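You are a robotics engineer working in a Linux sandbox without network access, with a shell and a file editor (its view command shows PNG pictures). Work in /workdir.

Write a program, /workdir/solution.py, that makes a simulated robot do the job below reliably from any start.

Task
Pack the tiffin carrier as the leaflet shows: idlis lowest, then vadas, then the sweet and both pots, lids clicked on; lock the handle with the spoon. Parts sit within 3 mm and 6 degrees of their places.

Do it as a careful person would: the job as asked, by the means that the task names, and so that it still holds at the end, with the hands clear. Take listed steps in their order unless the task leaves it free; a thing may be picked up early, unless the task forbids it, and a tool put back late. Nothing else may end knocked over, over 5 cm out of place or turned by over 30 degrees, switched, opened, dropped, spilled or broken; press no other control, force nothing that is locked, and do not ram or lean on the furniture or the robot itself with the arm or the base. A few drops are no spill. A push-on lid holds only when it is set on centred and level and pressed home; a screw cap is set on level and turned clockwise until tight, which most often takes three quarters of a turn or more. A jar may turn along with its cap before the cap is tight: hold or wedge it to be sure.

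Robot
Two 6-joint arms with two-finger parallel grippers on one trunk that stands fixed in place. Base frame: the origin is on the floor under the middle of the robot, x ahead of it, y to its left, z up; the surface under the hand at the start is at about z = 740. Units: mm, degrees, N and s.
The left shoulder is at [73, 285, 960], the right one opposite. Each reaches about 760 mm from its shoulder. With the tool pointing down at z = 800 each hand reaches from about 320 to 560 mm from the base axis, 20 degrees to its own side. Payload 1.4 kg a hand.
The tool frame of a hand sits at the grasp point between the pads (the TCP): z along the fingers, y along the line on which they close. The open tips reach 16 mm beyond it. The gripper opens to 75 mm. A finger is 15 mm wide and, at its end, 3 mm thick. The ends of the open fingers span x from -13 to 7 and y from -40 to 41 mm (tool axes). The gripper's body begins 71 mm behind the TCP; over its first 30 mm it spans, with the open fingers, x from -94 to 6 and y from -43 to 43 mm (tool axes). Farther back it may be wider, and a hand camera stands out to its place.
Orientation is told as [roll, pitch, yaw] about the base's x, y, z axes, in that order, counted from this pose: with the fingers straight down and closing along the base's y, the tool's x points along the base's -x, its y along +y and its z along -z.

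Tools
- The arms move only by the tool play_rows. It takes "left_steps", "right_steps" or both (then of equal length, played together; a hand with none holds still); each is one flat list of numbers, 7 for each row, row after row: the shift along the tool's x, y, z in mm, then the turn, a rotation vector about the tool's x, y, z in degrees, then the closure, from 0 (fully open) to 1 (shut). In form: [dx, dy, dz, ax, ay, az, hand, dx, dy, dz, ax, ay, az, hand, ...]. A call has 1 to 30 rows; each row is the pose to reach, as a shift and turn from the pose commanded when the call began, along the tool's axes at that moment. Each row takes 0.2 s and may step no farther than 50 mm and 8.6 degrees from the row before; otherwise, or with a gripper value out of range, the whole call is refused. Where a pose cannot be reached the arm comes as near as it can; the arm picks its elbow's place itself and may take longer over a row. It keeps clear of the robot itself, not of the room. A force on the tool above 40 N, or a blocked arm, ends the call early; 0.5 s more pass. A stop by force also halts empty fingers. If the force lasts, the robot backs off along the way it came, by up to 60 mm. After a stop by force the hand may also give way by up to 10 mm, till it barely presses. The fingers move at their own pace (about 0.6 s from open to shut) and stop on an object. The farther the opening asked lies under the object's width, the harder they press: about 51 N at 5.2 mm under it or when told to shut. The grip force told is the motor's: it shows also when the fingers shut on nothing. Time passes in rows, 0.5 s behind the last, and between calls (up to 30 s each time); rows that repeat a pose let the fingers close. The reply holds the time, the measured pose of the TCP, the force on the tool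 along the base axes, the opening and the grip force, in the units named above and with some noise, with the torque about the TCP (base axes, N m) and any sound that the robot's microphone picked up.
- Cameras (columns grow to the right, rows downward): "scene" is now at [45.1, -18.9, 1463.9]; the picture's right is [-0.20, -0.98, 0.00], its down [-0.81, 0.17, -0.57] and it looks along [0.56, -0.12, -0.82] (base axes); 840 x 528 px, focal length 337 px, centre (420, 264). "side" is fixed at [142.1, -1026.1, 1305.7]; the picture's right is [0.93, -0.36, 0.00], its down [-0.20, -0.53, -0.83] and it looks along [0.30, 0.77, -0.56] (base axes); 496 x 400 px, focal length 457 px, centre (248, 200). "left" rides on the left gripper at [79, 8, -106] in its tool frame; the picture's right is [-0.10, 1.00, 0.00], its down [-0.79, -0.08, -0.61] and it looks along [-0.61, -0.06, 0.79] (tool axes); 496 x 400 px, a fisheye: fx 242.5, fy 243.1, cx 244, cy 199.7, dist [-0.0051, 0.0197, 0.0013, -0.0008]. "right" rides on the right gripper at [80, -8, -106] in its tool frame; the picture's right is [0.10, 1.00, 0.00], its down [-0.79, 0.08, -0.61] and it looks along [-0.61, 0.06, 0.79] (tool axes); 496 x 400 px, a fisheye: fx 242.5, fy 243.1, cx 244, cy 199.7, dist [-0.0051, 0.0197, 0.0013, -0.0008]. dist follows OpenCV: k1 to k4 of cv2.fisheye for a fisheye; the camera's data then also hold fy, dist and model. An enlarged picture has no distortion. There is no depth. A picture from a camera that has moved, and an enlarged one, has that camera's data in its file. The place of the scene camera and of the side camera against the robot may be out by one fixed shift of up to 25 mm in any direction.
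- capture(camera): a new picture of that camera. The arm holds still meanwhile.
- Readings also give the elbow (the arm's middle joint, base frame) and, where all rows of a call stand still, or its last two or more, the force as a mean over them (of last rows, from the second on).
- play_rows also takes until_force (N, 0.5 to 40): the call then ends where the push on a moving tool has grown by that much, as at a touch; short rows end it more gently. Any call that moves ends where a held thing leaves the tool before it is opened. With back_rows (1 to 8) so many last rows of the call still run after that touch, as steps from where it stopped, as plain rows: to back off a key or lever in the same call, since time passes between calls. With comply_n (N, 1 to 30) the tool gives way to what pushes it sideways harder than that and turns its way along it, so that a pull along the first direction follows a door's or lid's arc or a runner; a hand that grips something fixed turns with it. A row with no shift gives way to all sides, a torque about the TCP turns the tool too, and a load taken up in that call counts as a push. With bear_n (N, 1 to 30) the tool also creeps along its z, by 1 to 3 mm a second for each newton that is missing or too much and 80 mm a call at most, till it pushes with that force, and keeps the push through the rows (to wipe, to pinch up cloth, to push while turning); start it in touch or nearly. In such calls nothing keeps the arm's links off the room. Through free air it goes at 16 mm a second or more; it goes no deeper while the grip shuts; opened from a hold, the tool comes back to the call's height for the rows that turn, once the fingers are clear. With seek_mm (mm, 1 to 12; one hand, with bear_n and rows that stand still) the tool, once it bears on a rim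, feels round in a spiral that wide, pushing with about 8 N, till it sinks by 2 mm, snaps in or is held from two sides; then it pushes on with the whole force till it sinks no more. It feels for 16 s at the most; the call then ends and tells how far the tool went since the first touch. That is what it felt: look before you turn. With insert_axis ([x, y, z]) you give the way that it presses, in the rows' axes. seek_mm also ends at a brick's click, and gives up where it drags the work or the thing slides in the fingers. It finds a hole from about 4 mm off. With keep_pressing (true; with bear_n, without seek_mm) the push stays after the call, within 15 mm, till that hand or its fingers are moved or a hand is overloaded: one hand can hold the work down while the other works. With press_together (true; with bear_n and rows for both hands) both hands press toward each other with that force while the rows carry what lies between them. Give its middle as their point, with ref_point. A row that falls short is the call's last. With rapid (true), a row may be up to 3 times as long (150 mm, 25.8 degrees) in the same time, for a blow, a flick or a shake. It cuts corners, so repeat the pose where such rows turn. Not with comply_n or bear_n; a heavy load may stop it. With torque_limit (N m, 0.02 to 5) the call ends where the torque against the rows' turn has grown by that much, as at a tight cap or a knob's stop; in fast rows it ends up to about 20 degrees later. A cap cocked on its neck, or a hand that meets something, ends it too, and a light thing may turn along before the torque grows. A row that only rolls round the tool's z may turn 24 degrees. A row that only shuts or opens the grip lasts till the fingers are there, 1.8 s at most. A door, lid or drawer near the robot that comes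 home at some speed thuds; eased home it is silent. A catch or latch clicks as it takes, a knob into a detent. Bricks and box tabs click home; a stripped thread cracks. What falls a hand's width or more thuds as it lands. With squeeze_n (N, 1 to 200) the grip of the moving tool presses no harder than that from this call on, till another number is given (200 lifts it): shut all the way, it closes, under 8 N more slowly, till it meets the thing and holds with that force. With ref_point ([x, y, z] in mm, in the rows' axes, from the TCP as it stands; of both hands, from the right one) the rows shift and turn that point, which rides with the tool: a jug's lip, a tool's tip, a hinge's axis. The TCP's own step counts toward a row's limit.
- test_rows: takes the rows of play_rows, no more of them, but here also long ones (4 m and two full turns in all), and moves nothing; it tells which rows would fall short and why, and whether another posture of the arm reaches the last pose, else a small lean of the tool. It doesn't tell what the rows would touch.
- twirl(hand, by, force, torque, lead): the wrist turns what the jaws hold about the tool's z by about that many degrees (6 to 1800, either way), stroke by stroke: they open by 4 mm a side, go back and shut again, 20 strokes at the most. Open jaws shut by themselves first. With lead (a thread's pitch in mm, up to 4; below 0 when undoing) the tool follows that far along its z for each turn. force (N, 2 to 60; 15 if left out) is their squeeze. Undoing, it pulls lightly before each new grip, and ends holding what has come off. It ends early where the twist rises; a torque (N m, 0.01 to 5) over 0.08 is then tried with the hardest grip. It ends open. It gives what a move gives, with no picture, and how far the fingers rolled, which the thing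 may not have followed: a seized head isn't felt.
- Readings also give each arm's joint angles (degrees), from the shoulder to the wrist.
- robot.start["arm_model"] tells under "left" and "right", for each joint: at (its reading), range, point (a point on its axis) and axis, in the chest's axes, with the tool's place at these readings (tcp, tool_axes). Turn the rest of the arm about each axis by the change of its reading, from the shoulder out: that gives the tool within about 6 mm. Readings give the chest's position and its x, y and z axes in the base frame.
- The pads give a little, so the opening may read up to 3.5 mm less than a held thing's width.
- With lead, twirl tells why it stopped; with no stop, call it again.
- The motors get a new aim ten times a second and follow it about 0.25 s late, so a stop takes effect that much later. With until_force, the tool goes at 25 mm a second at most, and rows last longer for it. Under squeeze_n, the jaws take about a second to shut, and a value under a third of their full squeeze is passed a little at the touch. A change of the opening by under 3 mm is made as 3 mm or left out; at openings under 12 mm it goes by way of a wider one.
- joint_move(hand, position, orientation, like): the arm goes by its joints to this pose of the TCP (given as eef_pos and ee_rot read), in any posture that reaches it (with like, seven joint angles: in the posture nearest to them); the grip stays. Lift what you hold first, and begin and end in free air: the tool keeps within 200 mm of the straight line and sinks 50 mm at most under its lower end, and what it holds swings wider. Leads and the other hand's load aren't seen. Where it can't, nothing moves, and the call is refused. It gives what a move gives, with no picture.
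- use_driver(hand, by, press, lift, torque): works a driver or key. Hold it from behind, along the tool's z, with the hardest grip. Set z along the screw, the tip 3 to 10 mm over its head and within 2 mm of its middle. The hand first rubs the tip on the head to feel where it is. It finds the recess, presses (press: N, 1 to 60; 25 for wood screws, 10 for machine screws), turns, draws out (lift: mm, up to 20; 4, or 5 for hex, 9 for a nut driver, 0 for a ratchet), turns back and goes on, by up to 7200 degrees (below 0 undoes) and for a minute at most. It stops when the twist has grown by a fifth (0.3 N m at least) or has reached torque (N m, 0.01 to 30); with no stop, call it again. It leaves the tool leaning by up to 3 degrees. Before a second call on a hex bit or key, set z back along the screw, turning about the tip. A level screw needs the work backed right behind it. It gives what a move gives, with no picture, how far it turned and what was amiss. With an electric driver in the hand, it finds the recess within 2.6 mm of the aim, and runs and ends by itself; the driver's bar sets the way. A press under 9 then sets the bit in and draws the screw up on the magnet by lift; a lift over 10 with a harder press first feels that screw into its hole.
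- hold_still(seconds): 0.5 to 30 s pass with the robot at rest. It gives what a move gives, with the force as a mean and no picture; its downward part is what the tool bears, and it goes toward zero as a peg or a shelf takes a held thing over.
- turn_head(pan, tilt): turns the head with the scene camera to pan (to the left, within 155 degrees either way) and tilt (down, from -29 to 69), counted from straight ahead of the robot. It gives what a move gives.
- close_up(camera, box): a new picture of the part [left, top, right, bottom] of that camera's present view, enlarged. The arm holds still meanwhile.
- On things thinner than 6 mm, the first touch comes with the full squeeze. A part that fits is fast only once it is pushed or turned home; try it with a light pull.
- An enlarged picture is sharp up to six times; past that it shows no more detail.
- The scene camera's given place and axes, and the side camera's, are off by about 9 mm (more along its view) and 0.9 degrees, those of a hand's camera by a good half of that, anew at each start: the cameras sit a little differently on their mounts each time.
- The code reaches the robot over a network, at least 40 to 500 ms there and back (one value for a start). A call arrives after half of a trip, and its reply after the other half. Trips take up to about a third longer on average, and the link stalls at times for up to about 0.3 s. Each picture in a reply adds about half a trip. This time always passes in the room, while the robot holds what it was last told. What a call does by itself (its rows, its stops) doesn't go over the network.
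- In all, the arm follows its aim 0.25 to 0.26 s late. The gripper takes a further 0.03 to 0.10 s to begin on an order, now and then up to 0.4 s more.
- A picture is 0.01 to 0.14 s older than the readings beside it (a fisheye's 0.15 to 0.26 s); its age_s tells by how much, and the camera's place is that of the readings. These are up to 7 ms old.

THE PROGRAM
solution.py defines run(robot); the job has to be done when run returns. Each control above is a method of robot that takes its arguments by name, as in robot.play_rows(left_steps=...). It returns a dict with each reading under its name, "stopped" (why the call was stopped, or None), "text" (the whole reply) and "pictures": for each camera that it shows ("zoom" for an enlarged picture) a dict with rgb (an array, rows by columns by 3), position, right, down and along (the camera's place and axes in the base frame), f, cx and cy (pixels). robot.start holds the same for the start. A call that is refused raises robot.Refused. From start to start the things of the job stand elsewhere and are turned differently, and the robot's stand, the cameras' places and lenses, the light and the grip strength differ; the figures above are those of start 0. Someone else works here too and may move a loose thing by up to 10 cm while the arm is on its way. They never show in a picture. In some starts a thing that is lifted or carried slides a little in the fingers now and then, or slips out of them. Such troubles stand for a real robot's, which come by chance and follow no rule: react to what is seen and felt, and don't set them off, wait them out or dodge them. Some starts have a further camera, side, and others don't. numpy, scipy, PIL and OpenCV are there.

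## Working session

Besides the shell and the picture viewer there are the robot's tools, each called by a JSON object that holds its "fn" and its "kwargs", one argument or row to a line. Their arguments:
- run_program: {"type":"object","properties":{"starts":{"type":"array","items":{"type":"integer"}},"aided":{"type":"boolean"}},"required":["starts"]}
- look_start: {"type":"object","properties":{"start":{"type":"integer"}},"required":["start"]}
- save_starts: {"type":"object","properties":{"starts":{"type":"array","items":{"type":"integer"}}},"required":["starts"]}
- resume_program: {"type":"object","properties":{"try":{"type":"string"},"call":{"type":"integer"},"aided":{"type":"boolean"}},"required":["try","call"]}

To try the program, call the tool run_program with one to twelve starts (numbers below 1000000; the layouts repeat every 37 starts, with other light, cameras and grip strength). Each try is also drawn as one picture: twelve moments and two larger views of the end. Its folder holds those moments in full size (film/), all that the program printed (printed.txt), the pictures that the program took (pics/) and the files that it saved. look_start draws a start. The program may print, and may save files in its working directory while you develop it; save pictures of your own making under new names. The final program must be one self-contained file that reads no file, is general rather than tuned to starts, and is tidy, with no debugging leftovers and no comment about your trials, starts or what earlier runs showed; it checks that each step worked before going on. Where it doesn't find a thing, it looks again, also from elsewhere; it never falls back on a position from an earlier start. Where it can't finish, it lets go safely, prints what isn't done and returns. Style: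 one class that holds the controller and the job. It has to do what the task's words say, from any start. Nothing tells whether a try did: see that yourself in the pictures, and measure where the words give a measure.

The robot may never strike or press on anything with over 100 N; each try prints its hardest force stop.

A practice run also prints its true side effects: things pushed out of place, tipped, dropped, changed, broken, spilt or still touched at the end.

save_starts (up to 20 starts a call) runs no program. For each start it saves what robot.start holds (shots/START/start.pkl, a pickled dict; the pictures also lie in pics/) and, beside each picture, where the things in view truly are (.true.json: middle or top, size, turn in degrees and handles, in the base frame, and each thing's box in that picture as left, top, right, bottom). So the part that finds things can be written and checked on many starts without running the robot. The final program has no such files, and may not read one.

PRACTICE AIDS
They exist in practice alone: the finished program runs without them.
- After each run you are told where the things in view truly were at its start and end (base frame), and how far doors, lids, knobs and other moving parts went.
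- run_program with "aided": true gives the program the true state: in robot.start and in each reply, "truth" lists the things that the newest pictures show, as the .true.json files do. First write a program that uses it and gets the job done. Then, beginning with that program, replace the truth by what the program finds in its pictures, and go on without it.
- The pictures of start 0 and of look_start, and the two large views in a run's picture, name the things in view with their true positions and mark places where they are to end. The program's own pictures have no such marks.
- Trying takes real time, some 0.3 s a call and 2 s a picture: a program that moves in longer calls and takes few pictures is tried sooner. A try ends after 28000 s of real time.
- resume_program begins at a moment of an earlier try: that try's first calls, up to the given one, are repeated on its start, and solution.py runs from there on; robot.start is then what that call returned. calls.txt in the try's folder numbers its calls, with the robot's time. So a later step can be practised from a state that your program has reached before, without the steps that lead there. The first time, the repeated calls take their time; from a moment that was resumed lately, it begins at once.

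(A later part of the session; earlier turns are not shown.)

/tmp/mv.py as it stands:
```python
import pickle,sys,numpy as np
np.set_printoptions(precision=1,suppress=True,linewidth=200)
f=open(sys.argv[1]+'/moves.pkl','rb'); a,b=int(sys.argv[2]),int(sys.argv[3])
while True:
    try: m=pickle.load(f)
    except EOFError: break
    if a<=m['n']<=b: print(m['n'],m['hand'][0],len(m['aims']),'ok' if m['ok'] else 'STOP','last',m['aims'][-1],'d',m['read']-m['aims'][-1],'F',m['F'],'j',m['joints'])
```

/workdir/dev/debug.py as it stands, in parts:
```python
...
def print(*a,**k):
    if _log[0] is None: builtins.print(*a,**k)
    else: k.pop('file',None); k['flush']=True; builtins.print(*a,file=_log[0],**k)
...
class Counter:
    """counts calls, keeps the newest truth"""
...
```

```bash
cd /workdir; cat src/c_parts.py; cat dev/debug.py
```

```text
# ---------------------------------------------------------------- the parts of the carrier and the things round it

TABLE = 740.0
TIN_HEIGHT, TIN_PITCH, TIN_FLOOR, BASE_FLOOR = 52.0, 46.0, 6.0, 4.0
UPRIGHT_X, UPRIGHT_TOP = 61.0, 186.0
CAP_SEAT, LID_SEAT, HANDLE_SEAT, SPOON_SEAT = 22.7, 142.0, 166.0, 168.5
SOFT = 6.0  # newtons that food may be squeezed with
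SPOON_HOME, SPOON_TIP, SPOON_NECK = 18.6, 97.0, -53.0
# Places in a tin, whose x runs from upright to upright.
BACK, FRONT_LEFT, FRONT_RIGHT = np.array([[0, 30, TIN_FLOOR], [-26, -15, TIN_FLOOR], [26, -15, TIN_FLOOR]])


def marked(colour, height, *patches, yaws=(0,), ignored=(), inland=12):
    """What a thing shows from above: patches of a colour at a height, to be tried at these turns."""
    return SimpleNamespace(colour=colour, height=height, patches=patches, yaws=yaws, ignored=ignored, inland=inland)


def part(solids, mark, count=1, period=0, edges=(), bodies=(), skin=None, grips=(), width=0.0, opening=0.0,
         least_gap=None, squeeze=40.0, growth=0.35, off_tone=0.0, pinch=None):
    """period: degrees after which it looks the same (0: round). width, opening and squeeze belong to its grips."""
    corners = np.vstack(solids)
    if pinch is not None:
        grips = [pinch.grip(tilt, side, 0) for tilt in (0, 10, 18, 26, 32, 38, 44, 50, 54)
                 for side in range(-pinch.side, pinch.side + 1, 4)]
    skin = np.vstack([skin_of(solid) for solid in solids]) if skin is None else skin
    return SimpleNamespace(
        planes=np.array([planes_of(solid) for solid in solids]), mark=mark, count=count, period=period,
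        edges=np.vstack(list(edges) + [np.zeros((0, 16))]), bodies=bodies, skin=skin, grips=list(grips),
        width=width, least_gap=width - 7 if least_gap is None else least_gap, opening=opening,
        squeeze=squeeze, growth=growth, off_tone=off_tone, pinch=pinch, height=corners[:, 2].max(),
        radius=np.hypot(*corners[:, :2].T).max(), breadth=corners[:, 1].max(),
        spun=period and len(mark.yaws) == 1,
        footprint=corners[ConvexHull(corners[:, :2]).vertices] * [1, 1, 0])


def grip(point, pad, yaw, tilt, side=0.0):
    """The tool's pose that brings the pads' point (x, z) to a point of a part."""
    R = aimed(yaw, tilt, side)
    return pose(point - R @ [pad[0], 0, pad[1]], R)


def pinched(height, pad, play, side=0):
    """How a round thing is held: at a height, by a point of the pads give or take, and how far askew at most."""
    return SimpleNamespace(play=play, side=side,
                           grip=lambda tilt, askew, off: grip(height * UP, (pad[0] + off, pad[1]), 0, tilt, askew))


def frame_shape():
    inner, outer, half, head, shoulder = UPRIGHT_X - 1.35, UPRIGHT_X + 1.35, 8.6, 4.9, 179.4
    upright = np.vstack([box((inner, outer), (-half, half), (8, shoulder)), box((inner, outer), (-head, head), (UPRIGHT_TOP,))])
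    top = [face(rectangle(inner, outer, -head, head, UPRIGHT_TOP), skip=[0, 2], weight=3)]
    for sign, x in ((-1, inner), (1, outer)):
        slope = [[inner, sign * head, UPRIGHT_TOP], [outer, sign * head, UPRIGHT_TOP],
                 [outer, sign * half, shoulder], [inner, sign * half, shoulder]]
        eye = [[x, -5.1, 170.7], [x, 5.1, 170.7], [x, 5.1, 177.1], [x, -5.1, 177.1]]
        top += [face(slope, EITHER, unit([0, sign * (UPRIGHT_TOP - shoulder), half - head]), skip=[0, 2], weight=2),
                face(eye, EITHER, np.array([sign, 0, 0]), weight=2)]
    return part(both_ends([upright]) + [lathe([(62, 0), (62, 2)], 20)], marked("steel", 4, circle(61, 0)), period=180,
                edges=[face(circle(62.6, 3.6))] + both_ends(top), bodies=[(b, EITHER, 0.4) for b in both_ends([upright])],
                skin=np.vstack([skin_of(b) for b in both_ends([upright])] + [circle(62.6, 4, 60)]),
                grips=[grip(np.array([UPRIGHT_X, 0, 165]), (-3, 2), yaw, tilt)
                       for yaw in (90, -90, 0, 180) for tilt in (0, 15, 30, 42, 54)],
                width=17, least_gap=-1, opening=42)


def tin_shape():
    lugs = both_ends([box((57, 67), (y - 1.5, y + 1.5), (30, 43)) for y in (-11.35, 11.35)])
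    tops = both_ends([face(rectangle(60, 67.2, y - 1.6, y + 1.6, 43), skip=[3], weight=2) for y in (-11.35, 11.35)])
    rings = [circle(56.7, z, 110 if z > 50 else 60) for z in (TIN_HEIGHT, 45, 38, 30, 22, 15, 8)]
    return part(wall(56.5, 57, 0, 50) + [lathe([(56, 0), (56, TIN_FLOOR - 1.5)], 20)], marked("steel", TIN_HEIGHT, circle(56, 0)),
                count=3, period=180, edges=tops + [face(circle(55.6, 51.7, 60), hole=True, weight=0.6)],
                bodies=[(lathe([(57.75, 49.6), (57.45, TIN_HEIGHT)]), BRIGHT, 1)], off_tone=0.35,
                skin=np.vstack(rings + [skin_of(lug, 6) for lug in lugs]),
                grips=[grip(57 * along(at) + TIN_HEIGHT * UP, (-8, -7), at + way, tilt)
                       for at in (40, 55, 70, 80, 90, 100, 110, 125, 140) for way in (90, -90)
                       for tilt in (0, 12, 22, 32, 42, 52, 60)],
                width=3, least_gap=-1, opening=26)


def handle_shape():
    bar = lathe([(6.1, -45.7), (7.1, -44.2), (7.1, 44.2), (6.1, 45.7)], 16)[:, ::-1] + 42 * UP
    slot = face(rectangle(UPRIGHT_X - 2.5, UPRIGHT_X + 2.5, -9.4, 9.4, 4.6), hole=True, weight=2)
    return part([box((-69, 69), (-13.7, 13.7), (0, 3)), lathe([(7, -46), (7, 46)], 12)[:, ::-1] + 42 * UP],
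                marked("black", 42, rectangle(-44, 44, -6, 6, 0), yaws=range(0, 180, 5)), period=180,
                edges=[face(rectangle(-69.1, 69.1, -13.8, 13.8, 4.6))] + both_ends([slot]), bodies=[(bar, DARK, 0.7)],
                grips=[grip(42 * UP, (-2, 5), 0, tilt, side) for tilt in (0, 10, 20, 30, 40) for side in (0, -15, 15)],
                width=14, opening=40)


def spoon_shape():
    stem = np.array([[SPOON_NECK, -4.1], [91, -4.1], [SPOON_TIP, -2], [SPOON_TIP, 2], [91, 4.1], [SPOON_NECK, 4.1]])
    bowl = np.vstack([circle(15 * np.cos(a), 5.9 + 1.7 * np.sin(a), 32, (-74.8, 0), 22 / 15) for a in (-0.8, 0, 0.8)])
    return part([box((SPOON_NECK, SPOON_TIP), (-4, 4), (3, 5)), np.vstack([circle(14, z, 16, (-75, 0), 1.5) for z in (2, 5)])],
                marked("steel", 16, np.c_[stem, np.zeros(6)], circle(14, 0, 16, (-75, 0), 1.5), yaws=range(0, 360, 5)),
                period=360,
                edges=[face(np.c_[stem, np.full(6, 5.4)], skip=[5])], bodies=[(bowl, BRIGHT, 0.7)],
                grips=[grip(np.array([-25, 0, 3.5]), (1, 13), yaw, tilt) for yaw in (0, 180) for tilt in (0, 10, 20, 30)],
                width=8, opening=30)


def cake_shape(radius, height, shoulder, colour, tone, off_tone):
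    return part([lathe([(radius - 3, 3), (radius - 3, height - 4)], 16)], marked(colour, height / 2, circle(radius - 3, 0)),
                count=3, bodies=[(lathe(cushion(radius, height, shoulder)), tone, 1)],
                skin=lathe(cushion(radius, height, shoulder)[4::2], 32),
                pinch=pinched(11, (1.5, 12.5), 1.5, 8), width=47.2, opening=64, squeeze=SOFT, growth=0.4, off_tone=off_tone)


def leaflet_shape():
    sheet = np.vstack([box((0, 8), (-215, 215), (0,)), box((150, 200), (-215, 215), (0, 265))])
    foot = marked("steel", 0, rectangle(0, 50, -213, 213, 0), yaws=range(-60, 61, 4),
                  ignored=[rectangle(40, 90, -250, 250, 0)], inland=60)
    return part([sheet], foot, period=360, skin=skin_of(sheet, 14))


SHAPES = {
    "frame": frame_shape(), "tin": tin_shape(), "handle": handle_shape(), "spoon": spoon_shape(),
    "idli": cake_shape(23.8, 23, 0.54, "steel", BRIGHT, 0.85), "vada": cake_shape(23.8, 21, 0.48, "fried", BROWN, 0.5),
    "lid": part([lathe([(57, 0), (57, 6)], 20), lathe([(10, 6), (10, 23)], 12)], marked("steel", 8, circle(57, 0)),
                edges=[face(circle(58.3, 7.5)), face(circle(11.1, 23.7, 16), EITHER)],
                skin=np.vstack([circle(r, 7.5, int(r * 1.4)) for r in (58, 45, 32, 20)] + [lathe([(11, 15), (11, 24)], 16)]),
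                pinch=pinched(16.5, (1, 11), 0), width=22, opening=48),
    "pot": part([lathe([(20, 0), (20, 28)], 16)], marked("chutney", 26, circle(16, 0)), count=2,
                edges=[face(circle(21.3, 29.9)), face(circle(20, 29.9), GREY, hole=True)], growth=0.2, off_tone=0.7,
                bodies=[(lathe([(20.2, 0), (21, 1), (21, 28)]), EITHER, 0.6)], skin=lathe([(21, 10), (21, 20), (21, 30)], 32),
                pinch=pinched(23, (0, 10), 4.5), width=42, opening=60, squeeze=12),
    "cap": part([lathe([(22, 0), (22, 9)], 16)], marked("blue", 8, circle(21, 0)), count=2,
                bodies=[(lathe([(23.7, 0), (23.7, 9.7), (22.9, 10.5)]), BLUE, 1)],
                skin=np.vstack([lathe([(23.3, 1), (23.3, 10)], 32), circle(12, 10, 12)]),
                pinch=pinched(5.5, (1.5, 13), 3), width=46, opening=64, squeeze=8),
    "laddoo": part([lathe([(19, 3), (19, 27)], 16)], marked("orange", 26, circle(16, 0)),
                   bodies=[(lathe([(19.5, 14.5), (19.9, 19), (19.2, 25.5), (14.7, 30.5), (8, 35.5)]), YELLOW, 1),
                           (lathe([(17.5, 0), (23, 15.5)]), RED, 0.7)], off_tone=0.9,
                   skin=lathe([(21, 6), (23.5, 16), (19.5, 25), (10, 35)], 32),
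                   pinch=pinched(16, (1, 10.5), 2.5), width=46.8, opening=64, squeeze=SOFT),
    "tray": part([box((-88, 88), (-130, 130), (0, 2))], marked("green", 8, rectangle(-86, 86, -128, 128, 0), yaws=range(0, 180, 5)),
                 period=180,
                 skin=np.vstack([skin_of(box(xs, ys, (10, 11)), 8) for xs, ys in (
                     ((-88, -84), (-130, 130)), ((84, 88), (-130, 130)), ((-88, 88), (-130, -126)), ((-88, 88), (126, 130)))])),
    "rest": part([box((-62, 62), (-17, 17), (0, 5))], None, count=0),
    "leaflet": leaflet_shape(),
}
# Where shut fingers are laid on a thing to pull it: so far ahead of its middle and so high, their tips so far beyond
# that point, and aimed so far below it.
PULLS = {"tin": (51, TIN_HEIGHT, 15, 0), "lid": (38, 7.5, 0, 14), "frame": (30, 4, 0, 14), "cap": (4, 10.5, 0, 12),
         "pot": (-20, 30, 7, 8), "laddoo": (-7, 35.5, 6, 8)}
exec(open('/workdir/dev/core.py').read())
import traceback, builtins
_log=[None]
def print(*a,**k):
    if _log[0] is None: builtins.print(*a,**k)
    else: k.pop('file',None); k['flush']=True; builtins.print(*a,file=_log[0],**k)
_TI=Trouble.__init__
def _ti(s,*a):
    _TI(s,*a)
    if _log[0] is not None: print('   TROUBLE',a[0],'@','/'.join(f.name for f in traceback.extract_stack()[-7:-1]))
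Trouble.__init__=_ti
_match=match; LAST=[None,0]
def match(*a,**k):
    LAST[0]=_match(*a,**k); LAST[1]+=1; return LAST[0]
class Counter:
    """counts calls, keeps the newest truth"""
    def __init__(s,robot,n=0): s.r=robot; s.n=n; s.start=robot.start; s.Refused=robot.Refused; s.truth=robot.start.get('truth'); s.t=0; s.pics=0
    def __getattr__(s,name):
        f=getattr(s.r,name)
        def g(**k):
            s.n+=1
            r=f(**k)
            if r.get('truth'): s.truth=r['truth']
            s.t=r.get('time',s.t)
            if r.get('stopped'): print(f'   #{s.n} STOPPED {name}:',r['stopped'])
            for line in r.get('text','').split('\n'):
                if any(w in line.lower() for w in ('sound','click','snap','thud','heard','left the','slip','slid')): print(f'   #{s.n} TEXT',line[:300])
            return r
        return g
def fmt(a,p=1): return '['+' '.join(f'{x:.{p}f}' for x in np.ravel(a))+']'
class Debug(TiffinPacker):
    def name(s,b):
        if b.kind is None: return 'fingers'
        return b.kind+str([t for t in s.things if t.kind==b.kind].index(b))
    def picture(s,camera,*a,**k):
        lens=super().picture(camera,*a,**k); lens['n']=s.robot.n; lens['over']=np.clip(lens['rgb'].astype(float),0,255).astype(np.uint8).copy(); return lens
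    def measure(s,camera,lens,body,shape,screens,*a,**k):
        LAST[0]=None; sp=np.sqrt(np.diag(s.world.spread(body,s.cameras[camera])))
        Tc=inverse(s.cameras[camera].pose)@body.pose; pr=s.world.spread(body,s.cameras[camera]); LAST[1]=0
        r=super().measure(camera,lens,body,shape,screens,*a,**k); f=r or LAST[0]
        if f is not None and body.kind:
            os.makedirs('dbg',exist_ok=True); fn=f"dbg/{lens['n']}.pkl"
            with open(fn,'ab') as fh:
                if fh.tell()==0: pickle.dump({**{k:v for k,v in lens.items() if k not in('rgb','image','over')},'png':cv2.imencode('.png',lens['rgb'])[1]},fh)
                pickle.dump(dict(kind=body.kind,T=Tc,prior=pr,screens=np.float32(screens),after=inverse(s.cameras[camera].pose)@body.pose,ok=r is not None,camera=camera),fh)
        if f is not None:
            print(f"      ~{lens['n']} {camera[0]} {s.name(body)} {'ok' if r else 'REJ'}{LAST[1]} sc {f.score:.2f} sh {f.line.share:.2f} su {f.surprise:.0f} ch {fmt(f.change)} pr {fmt(sp[:3])}")
            if 'over' in lens:
                draw(lens['over'],f,r is not None); os.makedirs('dbg',exist_ok=True)
                Image.fromarray(lens['over']).save(f"dbg/{lens['n']}.jpg",quality=90)
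        return r
    def note(s,*a):
        print(f'   #{s.robot.n} NOTE',*[fmt(x,2) if isinstance(x,np.ndarray) else (f'{x:.2f}' if isinstance(x,float) else x) for x in a],flush=True)
    def send(s,hand,aims,options,alarms=0):
        n=s.robot.n; r=super().send(hand,aims,options,alarms)
        with open('moves.pkl','ab') as f: pickle.dump(dict(n=s.robot.n,calls=s.robot.n-n,hand=hand,aims=np.array([joints_for(shifted(a,-SHOULDER[hand])) for a in aims]),read=s.arms[hand].read.copy(),cmd=joints_for(shifted(s.command[hand],-SHOULDER[hand])),ok=r and not alarms,options=options,load=s.held[hand] and s.held[hand].kind,F=s.reply[hand+'_wrist_force'],joints=s.reply.get(hand+'_joint angles'),t=s.robot.t),f)
        return r
    def reach(s,hand,T,*a,**k):
        n=s.robot.n; m0=s.miss(hand,T); r=super().reach(hand,T,*a,**k)
        if s.robot.n>n: print(f'      #{s.robot.n} reach {hand} {m0:.1f}>{r:.1f} in {s.robot.n-n} off {fmt((T-s.arms[hand].pose)[:3,3])} lead {fmt(s.lead[hand])} F {fmt(s.reply[hand+"_wrist_force"])}')
        return r
    def set_gap(s,hand,gap,**o):
        super().set_gap(hand,gap,**o); print(f"      #{s.robot.n} gap {hand} {gap:.0f} {o} -> {s.arms[hand].gap} F {s.reply[hand+'_finger_force']}")
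    def take(s,thing,way):
        P=to_polar(way.grip); print(f"  #{s.robot.n} TAKE {s.name(thing)} {way.hand} tilt {P[4]:.0f} side {P[5]:.0f} room {way.take_room:.0f}/{way.put_room:.0f} at {fmt(thing.position,0)}",flush=True)
        r=super().take(thing,way); print(f"  #{s.robot.n} taken {r}"+(f" in hand off {fmt(to_vector(inverse(inverse(way.grip))@thing.local))}" if r else ''),flush=True); return r
    def travel(s,hand,goal,**k):
        n=s.robot.n; super().travel(hand,goal,**k); print(f"      #{s.robot.n} travel {hand} to {fmt(to_polar(shifted(goal,-SHOULDER[hand])),0)} miss {s.miss(hand,goal):.1f}")
    def report(s,rel=True):
        T=s.robot.truth or []
        f=[t for t in T if t['name']=='tiffin frame']
        for t in s.things:
            c=[x for x in T if KIND.get(x['name'])==t.kind]
            mid=moved(t.pose,[0,0,t.shape.height/2]); d=''
            if c:
                x=min(c,key=lambda x:np.linalg.norm(np.array(x['centre'])-mid)); e=mid-np.array(x['centre'])
                if np.linalg.norm(e)<60: d=fmt(e)+(f" yaw {wrap(heading(t.pose[:,0])-x['yaw'],min(t.shape.period,180)):.1f}" if t.shape.period else '')
            print('     ',s.name(t),fmt(t.position),f'{heading(t.pose[:,0]):.0f}',d)
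        for h in HANDS: print('     ',h,'offsets',fmt(s.arms[h].errors[:6]),'shoulder',fmt(to_vector(s.arms[h].parent.local)-np.r_[SHOULDER[h],0,0,0]),'cam',fmt(to_vector(inverse(s.mounts[h])@s.cameras[h].local)))
    def in_frame(s):
        T=s.robot.truth or []; f=[t for t in T if t['name']=='tiffin frame']
        if not f: return
        yaw=heading(s.frame.pose[:,0]); yaw+=wrap(f[0]['yaw']-yaw,180)
        F=inverse(pose(np.r_[f[0]['centre'][:2],TABLE],yaw=yaw))
        print('   TRUE in frame:',' '.join(f"{KIND.get(t['name'],t['name'])}{fmt(moved(F,t['centre']))}y{wrap(t['yaw']-yaw,180):.0f}t{t['tilt']:.0f}" for t in T if np.linalg.norm(moved(F,t['centre'])[:2])<70))
    def recover(s):
        s.nrec=getattr(s,'nrec',0)+1; print(f'  #{s.robot.n} RECOVER {s.nrec}'); pickle.dump((s.robot.n,-1,s),open(f'ckrec{s.nrec}.pkl','wb')); s.in_frame(); super().recover()
    def __getstate__(s):
        return {k:v for k,v in s.__dict__.items() if k not in ('robot','fields')}
def _body_state(s): return {k:v for k,v in s.__dict__.items() if k!='shape'}
def _body_set(s,d): s.__dict__.update(d); s.shape=SHAPES.get(s.kind)
Body.__getstate__=_body_state; Body.__setstate__=_body_set
import types
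_mod=types.ModuleType('tiffin_dev'); sys.modules['tiffin_dev']=_mod
for _c in (Body,Arm,Estimate,PlanView,Debug): _c.__module__='tiffin_dev'; setattr(_mod,_c.__name__,_c)
def load(path,robot=None):
    n,k,J=pickle.load(open(path,'rb')); J.fields=DistanceField(FINGER,1.5),DistanceField(PALM+CAMERA_ARM,3.0)
    for a in ('frame_place','current','fallen','confirmed'): J.__dict__.setdefault(a,None)
    for a in ('bare_lead','grips'): J.__dict__.setdefault(a,{})
    J.__dict__.setdefault('snapped',False); J.__dict__.setdefault('adrift',set()); J.__dict__.setdefault('reserved',[]); J.__dict__.setdefault('disregarded',J.__dict__.get('buried'))
    if robot is not None: J.robot=Counter(robot,n)
    return k,J
def debug_run(robot,resume=None,until=99,extra=None,tries=5,nofood=(),foodonly=(),nopots=()):
    Debug.TRIES=tries; me=int(os.getcwd().split('start')[-1].split('_')[0])
    if me in foodonly: until=11
    _log[0]=open('log.txt','w')
    first,J=(0,Debug(Counter(robot))) if resume is None else load('/workdir/runs/'+resume,robot)
    t0=time.time()
    try:
        for k,(name,step) in enumerate(J.steps()):
            if k<first or (me in nofood and k in (4,5,6,8,9,10)) or (me in nopots and k in (4,5,6,8,9,10,12,13,14,15,16)): continue
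            pickle.dump((J.robot.n,k,J),open(f'ck{k}.pkl','wb'))
            if k>=until: break
            print(f'STEP {k} {name} call {J.robot.n} t {J.robot.t:.0f} real {time.time()-t0:.0f} cpu {time.process_time():.0f}',flush=True)
            if not J.attempt(name,step): raise RuntimeError('gave up at '+name)
            if k<2: J.report()
            else: J.in_frame()
        print(f'END call {J.robot.n} t {J.robot.t:.0f} real {time.time()-t0:.0f}')
        if extra: extra(J)
    except Exception as e:
        print(traceback.format_exc()); builtins.print('FAILED',repr(e)); pickle.dump((J.robot.n,-1,J),open('ckfail.pkl','wb'))
```

```bash
cd /workdir; W=170 dev/lg 028_start2 3 3 | head -70; ls runs/028_start2; grep -c . runs/028_start*/calls.txt; tail -3 runs/028_start1/calls.txt
```

```text
== 028_start2
STEP 3 the tin for the idlis call 96 t 188 real 404 cpu 39
#96 TAKE tin1 right tilt 32 side 0 room 39/13 at [623 -70 740]
#106 taken True [-0.7 1.2 -19.5 0.1 0.5 1.1]
#107 STOP r5 the held thing lef
#120 seat [2.19 0.51 -1.38]
#124 anchor [-0.44 -0.09 0.35 0.13 -0.04 -0.09] [0.00 -0.00 0.00 -0.05 0.00 -0.09]
#126 tin off [-1.79 2.18 -1.90 0.54 0.31 0.13]
TROUBLE the tin is not seated @stack_tin/confirm_seat
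#126 RECOVER 1
TRUE in frame:
#147 TAKE tin1 right tilt 22 side 0 room 14/14 at [371 -152 742]
#158 taken True [0.8 -0.3 0.8 -0.6 -0.1 0.0]
#171 seat [0.79 1.33 -3.35]
#175 tin off [-1.69 -0.06 -3.33 -0.01 0.17 0.00]
TROUBLE the tin is not seated @stack_tin/confirm_seat
#175 RECOVER 2
TRUE in frame:
#196 TAKE tin1 right tilt 22 side 0 room 15/14 at [369 -150 741]
#207 taken True [-1.3 0.0 -0.6 0.3 0.3 -0.1]
#220 seat [1.01 0.53 -2.81]
#224 tin off [-1.30 0.64 -2.64 0.08 0.39 0.00]
TROUBLE the tin is not seated @stack_tin/confirm_seat
#224 RECOVER 3
TRUE in frame:
#245 TAKE tin1 right tilt 22 side 0 room 14/14 at [369 -151 741]
#256 taken True [2.0 0.6 0.3 0.3 -0.2 0.3]
#268 seat [1.85 1.47 -2.37]
#272 tin off [9.10 -6.67 -27.08 -0.95 -1.22 -6.22]
TROUBLE the tin is not seated @stack_tin/confirm_seat
#272 RECOVER 4
TRUE in frame:
#293 TAKE tin1 right tilt 22 side 0 room 8/14 at [357 -156 717]
#302 STOP r13 the held thing lef
#304 taken True [-1.7 0.7 -1.5 1.1 0.5 -0.1]
#306 anchor [0.07 -0.06 -0.48 0.01 -0.06 0.15] [-0.00 0.00 0.00 0.00 0.00 0.00]
#319 seat [1.90 1.02 -3.57]
#323 tin off [-2.20 1.02 -3.48 0.12 0.10 0.13]
TROUBLE the tin is not seated @stack_tin/confirm_seat
calls.txt
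ck0.pkl
ck1.pkl
ck2.pkl
ck3.pkl
ckfail.pkl
ckrec1.pkl
ckrec2.pkl
ckrec3.pkl
ckrec4.pkl
dbg
film
film.png
log.txt
moves.pkl
pics
printed.txt
solution.py
runs/028_start1/calls.txt:1142
runs/028_start2/calls.txt:323
runs/028_start4/calls.txt:130
runs/028_start6/calls.txt:481
1140 2632.4 s play_rows
1141 2637.4 s play_rows
1142 2640.9 s play_rows
```

```bash
cd /workdir; sed -n '/^STEP 3/,/RECOVER 1/p' runs/028_start2/log.txt | cut -c1-200; sed -n '/RECOVER 1/,/#158/p' runs/028_start2/log.txt | cut -c1-180 | head -60
```

```text
STEP 3 the tin for the idlis call 96 t 188 real 404 cpu 39
  #96 TAKE tin1 right tilt 32 side 0 room 39/13 at [623 -70 740]
      #97 gap right 26 {} -> 25.8 F 0.1
      #98 travel right to [17 594 -133 -9 32 0] miss 2.3
      ~99 r tin1 ok1 sc 0.76 sh 0.96 su 3 ch [-0.1 -2.3 2.8 -0.3 0.2 0.0] pr [1.9 2.3 2.3]
      #101 reach right 15.6>1.8 in 2 off [-1.4 -0.4 -1.9] lead [0.3 -0.4 1.0 -0.0 -0.1 -0.0] F [-0.3 0.4 -0.3]
      ~102 r tin1 ok1 sc 0.78 sh 0.84 su 1 ch [-0.5 0.5 0.1 0.0 0.0 -0.0] pr [0.9 0.8 1.0]
      #103 reach right 13.1>0.9 in 1 off [0.4 0.2 -1.4] lead [0.5 -0.3 0.2 -0.1 -0.0 -0.0] F [1.7 0.5 0.5]
      #104 gap right 0 {'squeeze_n': 40.0} -> 3.5 F 34.0
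      ~106 r tin1 ok2 sc 0.74 sh 0.79 su 20 ch [-0.2 1.5 -18.4 0.3 0.5 1.1] pr [1.5 1.1 1.1]
  #106 taken True in hand off [-0.7 1.2 -19.5 0.1 0.5 1.1]
   #107 STOPPED play_rows: stopped in row 5 (right hand): the held thing left the tool; the commanded pose is now the measured one
   #107 TEXT stopped in row 5 (right hand): the held thing left the tool; the commanded pose is now the measured one
      #108 travel right to [15 401 45 52 31 0] miss 2.0
      ~109 r tin1 REJ2 sc 0.20 sh 0.81 su 6 ch [2.6 4.1 -6.0 2.1 -6.0 3.2] pr [0.7 0.8 0.5]
      ~109 r frame0 ok1 sc 0.83 sh 0.62 su 1 ch [-0.1 -2.1 0.1 -0.1 -0.1 0.1] pr [2.2 2.6 1.1]
      #110 reach right 3.4>0.7 in 1 off [-0.5 0.5 0.2] lead [0.2 0.1 0.3 -0.1 -0.1 0.0] F [0.4 1.0 0.3]
      ~112 r tin1 REJ2 sc 0.19 sh 0.87 su 2 ch [4.8 0.9 -1.5 1.2 -1.0 1.2] pr [0.8 0.8 0.6]
      ~112 r frame0 ok1 sc 0.83 sh 0.58 su 0 ch [0.4 -0.0 -0.1 0.0 -0.0 0.0] pr [1.1 1.3 0.8]
      ~114 r tin1 REJ2 sc 0.19 sh 0.84 su 3 ch [1.9 4.7 -4.2 2.9 0.9 2.8] pr [0.8 0.9 0.7]
      ~114 r frame0 ok1 sc 0.85 sh 0.68 su 1 ch [-0.1 -0.5 -0.1 0.0 -0.0 0.1] pr [1.1 1.3 0.8]
      #115 reach right 1.5>0.9 in 1 off [0.8 -0.1 0.3] lead [0.7 0.0 0.5 -0.1 -0.2 0.0] F [0.5 -0.3 -0.3]
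      #118 reach right 2.5>0.7 in 1 off [-0.4 0.4 0.3] lead [0.4 0.2 0.7 -0.0 -0.1 0.1] F [0.4 0.6 -0.5]
      ~119 r tin1 REJ2 sc 0.22 sh 0.54 su 5 ch [-3.7 2.5 5.7 6.4 -0.1 1.6] pr [0.9 0.9 0.7]
      ~119 r frame0 ok1 sc 0.84 sh 0.35 su 1 ch [0.7 0.0 -0.0 -0.0 -0.0 -0.1] pr [1.5 1.6 1.0]
   #120 NOTE seat [2.19 0.51 -1.38]
      #121 gap right 17 {} -> 17.0 F 0.1
   #124 NOTE anchor [-0.44 -0.09 0.35 0.13 -0.04 -0.09] [0.00 -0.00 0.00 -0.05 0.00 -0.09]
      #125 travel right to [22 375 -82 -25 8 8] miss 1.0
      ~126 r tin1 REJ2 sc 0.14 sh 0.82 su 12 ch [19.9 -2.7 -3.9 -0.8 -0.2 0.8] pr [2.5 2.6 2.4]
      ~126 r frame0 ok2 sc 0.82 sh 0.25 su 0 ch [0.2 0.9 -0.0 -0.1 0.0 -0.5] pr [2.1 2.1 1.0]
   #126 NOTE tin off [-1.79 2.18 -1.90 0.54 0.31 0.13]
   TROUBLE the tin is not seated @ <module>/run/debug_run/attempt/stack_tin/confirm_seat
the tin for the idlis: the tin is not seated
  #126 RECOVER 1
  #126 RECOVER 1
   TRUE in frame: frame[-0.0 -0.0 93.0]y0t0
      #129 travel right to [-85 255 50 0 16 0] miss 1.3
      ~140 s spoon0 ok1 sc 0.97 sh 1.00 su 0 ch [-0.0 -0.0 -0.0 -0.0 -0.0 -0.0] pr [8.0 8.0 1.0]
      ~142 s idli0 ok1 sc 0.97 sh 1.00 su 1 ch [0.1 0.0 0.1 0.0 0.0 0.0] pr [8.0 8.0 0.9]
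      ~142 s vada0 ok1 sc 0.89 sh 1.00 su 0 ch [-0.1 -0.0 -0.0 0.0 -0.0 0.0] pr [8.0 8.0 1.0]
      ~135 s lid0 ok1 sc 0.97 sh 1.00 su 0 ch [0.1 -0.2 0.0 -0.0 -0.0 -0.0] pr [8.0 8.0 0.7]
      ~142 s idli1 ok1 sc 0.97 sh 1.00 su 1 ch [0.3 -0.0 0.1 0.0 0.0 -0.0] pr [8.0 8.0 0.9]
      ~144 s vada1 ok1 sc 0.91 sh 1.00 su 0 ch [0.1 -0.0 0.0 0.0 -0.0 -0.0] pr [8.0 8.0 0.9]
      ~143 s vada2 ok1 sc 0.90 sh 1.00 su 0 ch [-0.3 -0.2 -0.0 0.0 -0.0 0.1] pr [8.0 8.0 1.0]
      ~142 s idli2 ok1 sc 0.97 sh 1.00 su 1 ch [0.5 0.2 0.1 0.0 0.0 0.0] pr [8.0 8.0 0.9]
      ~138 s handle0 ok1 sc 0.88 sh 1.00 su 0 ch [-1.0 -0.5 0.1 0.0 0.0 -0.0] pr [8.0 8.0 0.6]
      ~145 s pot0 ok1 sc 0.84 sh 1.00 su 1 ch [-0.7 0.7 -0.0 -0.0 -0.0 -0.0] pr [8.0 8.0 0.6]
      ~146 s pot1 ok1 sc 0.84 sh 1.00 su 1 ch [-0.7 0.8 -0.0 0.0 -0.0 -0.2] pr [8.0 8.0 0.6]
      ~132 s tin2 ok1 sc 0.78 sh 1.00 su 0 ch [-0.9 -0.1 -0.1 0.0 0.0 0.0] pr [8.0 8.0 0.7]
      ~145 s laddoo0 ok1 sc 0.73 sh 1.00 su 0 ch [0.5 -0.4 -0.0 -0.0 -0.0 0.1] pr [8.0 8.0 0.6]
      ~131 s frame0 ok1 sc 0.82 sh 1.00 su 0 ch [0.0 -0.5 0.1 0.0 -0.0 0.0] pr [8.0 8.0 0.6]
      ~147 s cap0 ok1 sc 0.90 sh 1.00 su 1 ch [1.2 -1.8 0.0 -0.0 -0.0 0.1] pr [8.0 8.0 0.6]
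      ~146 s cap1 ok1 sc 0.91 sh 1.00 su 1 ch [1.7 -1.4 0.0 -0.0 -0.0 0.1] pr [8.0 8.0 0.5]
      ~134 s tin0 ok1 sc 0.78 sh 1.00 su 0 ch [-1.6 0.2 -0.1 0.0 0.0 0.0] pr [8.0 8.0 0.5]
  #147 TAKE tin1 right tilt 22 side 0 room 14/14 at [371 -152 742]
      #148 gap right 26 {} -> 26.0 F 0.1
      #150 travel right to [33 304 -131 36 22 -1] miss 2.5
      ~151 r tin1 REJ2 sc 0.10 sh 0.74 su 2 ch [-4.7 5.6 -1.0 -0.9 -0.1 0.9] pr [2.4 2.2 2.5]
      #152 reach right 16.7>1.6 in 1 off [-1.1 -1.0 -0.3] lead [-0.3 -0.4 -0.2 0.0 0.1 0.0] F [1.9 0.9 0.0]
      ~153 r tin1 REJ2 sc 0.13 sh 0.73 su 5 ch [-8.1 8.5 -2.5 -0.3 1.1 1.0] pr [2.4 2.2 2.5]
      #154 reach right 12.3>1.7 in 1 off [1.5 0.3 0.5] lead [0.6 -0.3 0.1 0.1 -0.2 0.0] F [-0.3 -0.2 -0.6]
      #155 gap right 0 {'squeeze_n': 40.0} -> 0.0 F 10.4
      ~158 r tin1 REJ2 sc 0.23 sh 0.77 su 3 ch [6.5 -1.9 1.6 -5.2 0.4 -3.7] pr [2.6 1.6 2.6]
  #158 taken True in hand off [0.8 -0.3 0.8 -0.6 -0.1 0.0]
```

```bash
cd /workdir; grep -h "^STEP\|^END" runs/028_start1/log.txt; python - <<'E'
import re,collections
L=[l.split() for l in open('runs/028_start1/calls.txt')]
c=collections.Counter();t=collections.Counter();p=0
for l in L:
    try: tt=float(l[1])
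    except: continue
    c[l[3]]+=1;t[l[3]]+=tt-p;p=tt
print(c,t)
E
head -12 runs/028_start1/calls.txt
```

```text
STEP 0 finding the parts call 0 t 0 real 0 cpu 2
STEP 1 checking the hands call 25 t 16 real 113 cpu 23
STEP 2 the frame call 59 t 111 real 250 cpu 31
STEP 3 the tin for the idlis call 95 t 194 real 439 cpu 43
STEP 4 the first idli call 187 t 410 real 895 cpu 75
STEP 5 the second idli call 258 t 608 real 1290 cpu 110
STEP 6 the third idli call 354 t 857 real 1745 cpu 154
STEP 7 the tin for the vadas call 380 t 928 real 1918 cpu 167
STEP 8 the first vada call 415 t 1013 real 2133 cpu 174
STEP 9 the second vada call 499 t 1221 real 2641 cpu 209
STEP 10 the third vada call 577 t 1412 real 3144 cpu 242
STEP 11 the top tin call 605 t 1476 real 3296 cpu 250
STEP 12 the sweet call 655 t 1606 real 3600 cpu 270
STEP 13 the first pot call 685 t 1688 real 3804 cpu 281
STEP 14 the second pot call 744 t 1824 real 4198 cpu 295
STEP 15 the first pot's lid call 800 t 1947 real 4556 cpu 307
STEP 16 the second pot's lid call 853 t 2052 real 4825 cpu 317
STEP 17 the carrier's lid call 952 t 2242 real 5333 cpu 341
STEP 18 the handle call 1005 t 2358 real 5579 cpu 355
STEP 19 threading the spoon call 1046 t 2439 real 5835 cpu 361
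STEP 20 pushing the spoon home call 1122 t 2594 real 6153 cpu 370
STEP 21 clearing the hands call 1138 t 2623 real 6243 cpu 372
END call 1142 t 2641 real 6276
Counter({'play_rows': 841, 'close_up': 283, 'capture': 12, 'joint_move': 5, 'turn_head': 1}) Counter({'play_rows': 2527.8000000000006, 'close_up': 102.49999999999957, 'joint_move': 4.699999999999932, 'capture': 4.399999999999814, 'turn_head': 1.5})
1 5.7 s play_rows
2 7.6 s play_rows
3 12.5 s play_rows
4 14.2 s play_rows
5 15.7 s turn_head
6 15.9 s capture
7 16.2 s capture
8 19.1 s close_up
9 20.3 s close_up
10 21.4 s close_up
11 22.5 s close_up
12 23.5 s close_up
```

```bash
cd /workdir; grep -h -A12 "TAKE \(tin\|frame\|spoon\|handle\|lid\)" runs/02[0-8]*/log.txt | grep "TAKE\|gap .* 0 {" | awk '/TAKE/{k=$3} /gap/{print k,$(NF-2),$NF}' | sed 's/[0-9] / /' | sort | uniq -c | awk '{printf "%s:%s/%s(%s) ", $2,$3,$4,$1}'; echo; python /tmp/mv.py runs/028_start2 104 108 2>&1 | cut -c1-200 | head -20
```

```text
frame:17.5/35.4(1) frame:17.6/32.7(1) frame:17.6/35.4(1) frame:17.6/35.9(1) frame:17.6/36.1(1) frame:17.8/32.3(1) frame:17.8/32.7(1) frame:17.8/33.6(1) frame:17.8/35.6(2) frame:18.0/35.7(1) frame:2.7/53.0(1) frame:2.8/35.4(1) frame:2.8/51.1(2) frame:2.8/51.2(1) frame:2.9/32.9(1) frame:2.9/33.3(1) handle:13.9/31.7(1) handle:14.0/33.9(1) lid:22.3/32.9(1) lid:22.4/35.0(1) spoon:6.7/43.4(1) spoon:6.7/46.6(1) spoon:6.8/46.3(1) spoon:7.0/45.8(1) tin:0.0/10.4(1) tin:0.0/10.7(1) tin:0.0/10.9(1) tin:1.8/33.0(1) tin:2.8/50.7(1) tin:2.9/32.9(1) tin:2.9/35.6(1) tin:3.0/35.3(1) tin:3.0/50.9(1) tin:3.1/32.4(1) tin:3.1/32.7(1) tin:3.1/33.0(1) tin:3.1/33.1(1) tin:3.1/35.4(1) tin:3.1/35.5(1) tin:3.1/35.6(3) tin:3.1/35.7(2) tin:3.1/35.9(1) tin:3.1/36.1(1) tin:3.1/36.2(1) tin:3.1/37.3(1) tin:3.1/43.3(1) tin:3.1/53.0(1) tin:3.2/36.1(1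) tin:3.2/50.8(1) tin:3.2/51.2(1) tin:3.2/51.4(1) tin:3.3/33.1(1) tin:3.3/33.2(2) tin:3.4/32.4(1) tin:3.4/33.7(1) tin:3.4/35.7(1) tin:3.5/34.0(1) tin:3.5/35.4(1) tin:3.5/36.3(2) tin:3.6/32.9(1) tin:3.6/34.7(1) tin:3.6/35.9(1) tin:3.8/32.7(1) tin:4.3/33.0(1) tin:4.3/35.7(1) 
104 r 2 ok last [18.4 64.4 53.4 31.9 -5.6 10.7] d [-0.  -0.1  0.2  0.   0.2 -0. ] F [0.6, 0.1, 0.2] j [18.4, 64.3, 0.0, 53.6, 31.9, 95.4, 10.8]
105 r 5 ok last [18.3 62.2 50.7 36.9 -5.5 10.7] d [ 0.1  0.5  0.8 -0.  -0.   0.1] F [-0.3, 0.1, 0.4] j [18.4, 62.8, 0.0, 51.4, 36.9, 95.6, 10.8]
108 r 19 STOP last [  9.7  17.1  79.9  66.8  25.9 -51.3] d [-0.2 -0.2  0.3  0.1 -0.  -0.1] F [-0.3, 0.5, 0.0] j [9.5, 16.9, 0.0, 80.1, 66.9, 64.2, -51.4]
108 r 22 ok last [  9.7  17.1  79.9  66.8  25.9 -51.3] d [-0.2 -0.2  0.3  0.1 -0.  -0.1] F [-0.3, 0.5, 0.0] j [9.5, 16.9, 0.0, 80.1, 66.9, 64.2, -51.4]
```

```bash
cd /workdir; for s in 1 6; do grep -h -A24 "TAKE \(idli\|vada\|laddoo\)" runs/028_start$s/log.txt | grep "TAKE\|gap .*squeeze_n': 200\|STOPPED\|taken" | cut -c1-110 | sed "s/{'squeeze_n': 200}//; s/stopped in row//"; done
```

```text
  #187 TAKE idli1 left tilt 24 side 8 room 16/5 at [472 117 744]
   #197 STOPPED play_rows:  2 (left hand): the held thing left the tool; the commanded pose is n
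      #198 gap left 46  -> 44.4 F 10.5
  #200 taken True in hand off [1.2 -0.1 0.7 -0.7 0.4 -0.1]
  #258 TAKE idli0 left tilt 32 side -8 room 17/6 at [469 193 744]
   #267 STOPPED play_rows:  1 (left hand): the held thing left the tool; the commanded pose is n
      #268 gap left 46  -> 45.6 F 6.1
  #270 taken True in hand off [1.5 0.3 -0.5 1.5 -1.0 -0.0]
  #354 TAKE idli2 left tilt 42 side 0 room 22/7 at [470 271 744]
      #362 gap left 46  -> 46.3 F 3.6
  #364 taken True in hand off [0.5 -0.1 -0.6 -0.7 0.0 0.2]
  #415 TAKE vada0 left tilt 30 side 8 room 8/6 at [389 116 744]
   #425 STOPPED play_rows:  2 (left hand): the held thing left the tool; the commanded pose is n
      #426 gap left 46  -> 45.6 F 6.3
  #428 taken True in hand off [0.6 0.1 -1.2 -0.2 -2.5 -0.2]
  #499 TAKE vada1 left tilt 34 side -8 room 17/5 at [390 194 744]
      #507 gap left 46  -> 46.3 F 4.1
  #509 taken True in hand off [0.9 -0.2 -0.7 -0.3 -2.4 -0.2]
  #577 TAKE vada2 left tilt 44 side 0 room 20/7 at [392 272 744]
   #585 STOPPED play_rows:  2 (left hand): the held thing left the tool; the commanded pose is n
      #586 gap left 46  -> 45.1 F 7.0
  #588 taken True in hand off [0.4 -0.1 -0.3 -0.1 -1.6 -0.0]
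  #655 TAKE laddoo0 left tilt 44 side 0 room 15/8 at [426 -201 740]
      #667 gap left 46  -> 45.6 F 11.6
  #669 taken True in hand off [-0.5 -0.2 -1.3 -0.8 0.2 -0.2]
  #191 TAKE idli0 left tilt 24 side 8 room 17/6 at [396 108 744]
   #201 STOPPED play_rows:  2 (left hand): the held thing left the tool; the commanded pose is n
      #202 gap left 46  -> 46.1 F 3.6
  #204 taken True in hand off [-0.5 0.1 -0.6 -1.0 2.0 -0.1]
   #212 STOPPED play_rows:  3 (left hand): the held thing left the tool; the commanded pose is n
   #214 STOPPED play_rows:  1 (left hand): the held thing left the tool; the commanded pose is n
  #291 TAKE idli1 left tilt 32 side -8 room 15/5 at [395 185 744]
      #301 gap left 46  -> 46.3 F 2.3
  #303 taken True in hand off [-0.4 -0.0 -0.8 -0.1 -0.1 -0.3]
  #383 TAKE idli2 left tilt 42 side 0 room 14/7 at [396 262 744]
      #392 gap left 46  -> 46.1 F 0.0
      #394 gap left 45  -> 45.1 F 0.1
      #396 gap left 44  -> 44.2 F 0.3
      #398 gap left 44  -> 43.6 F 2.3
  #400 taken True in hand off [-1.0 -0.1 -0.9 -0.2 0.2 -0.1]
  #449 TAKE idli2 right tilt 38 side 4 room 4/30 at [487 -112 737]
      #463 gap right 46  -> 46.8 F 6.6
  #465 taken True in hand off [-1.1 -0.8 -1.8 -1.7 0.5 -0.3]
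```

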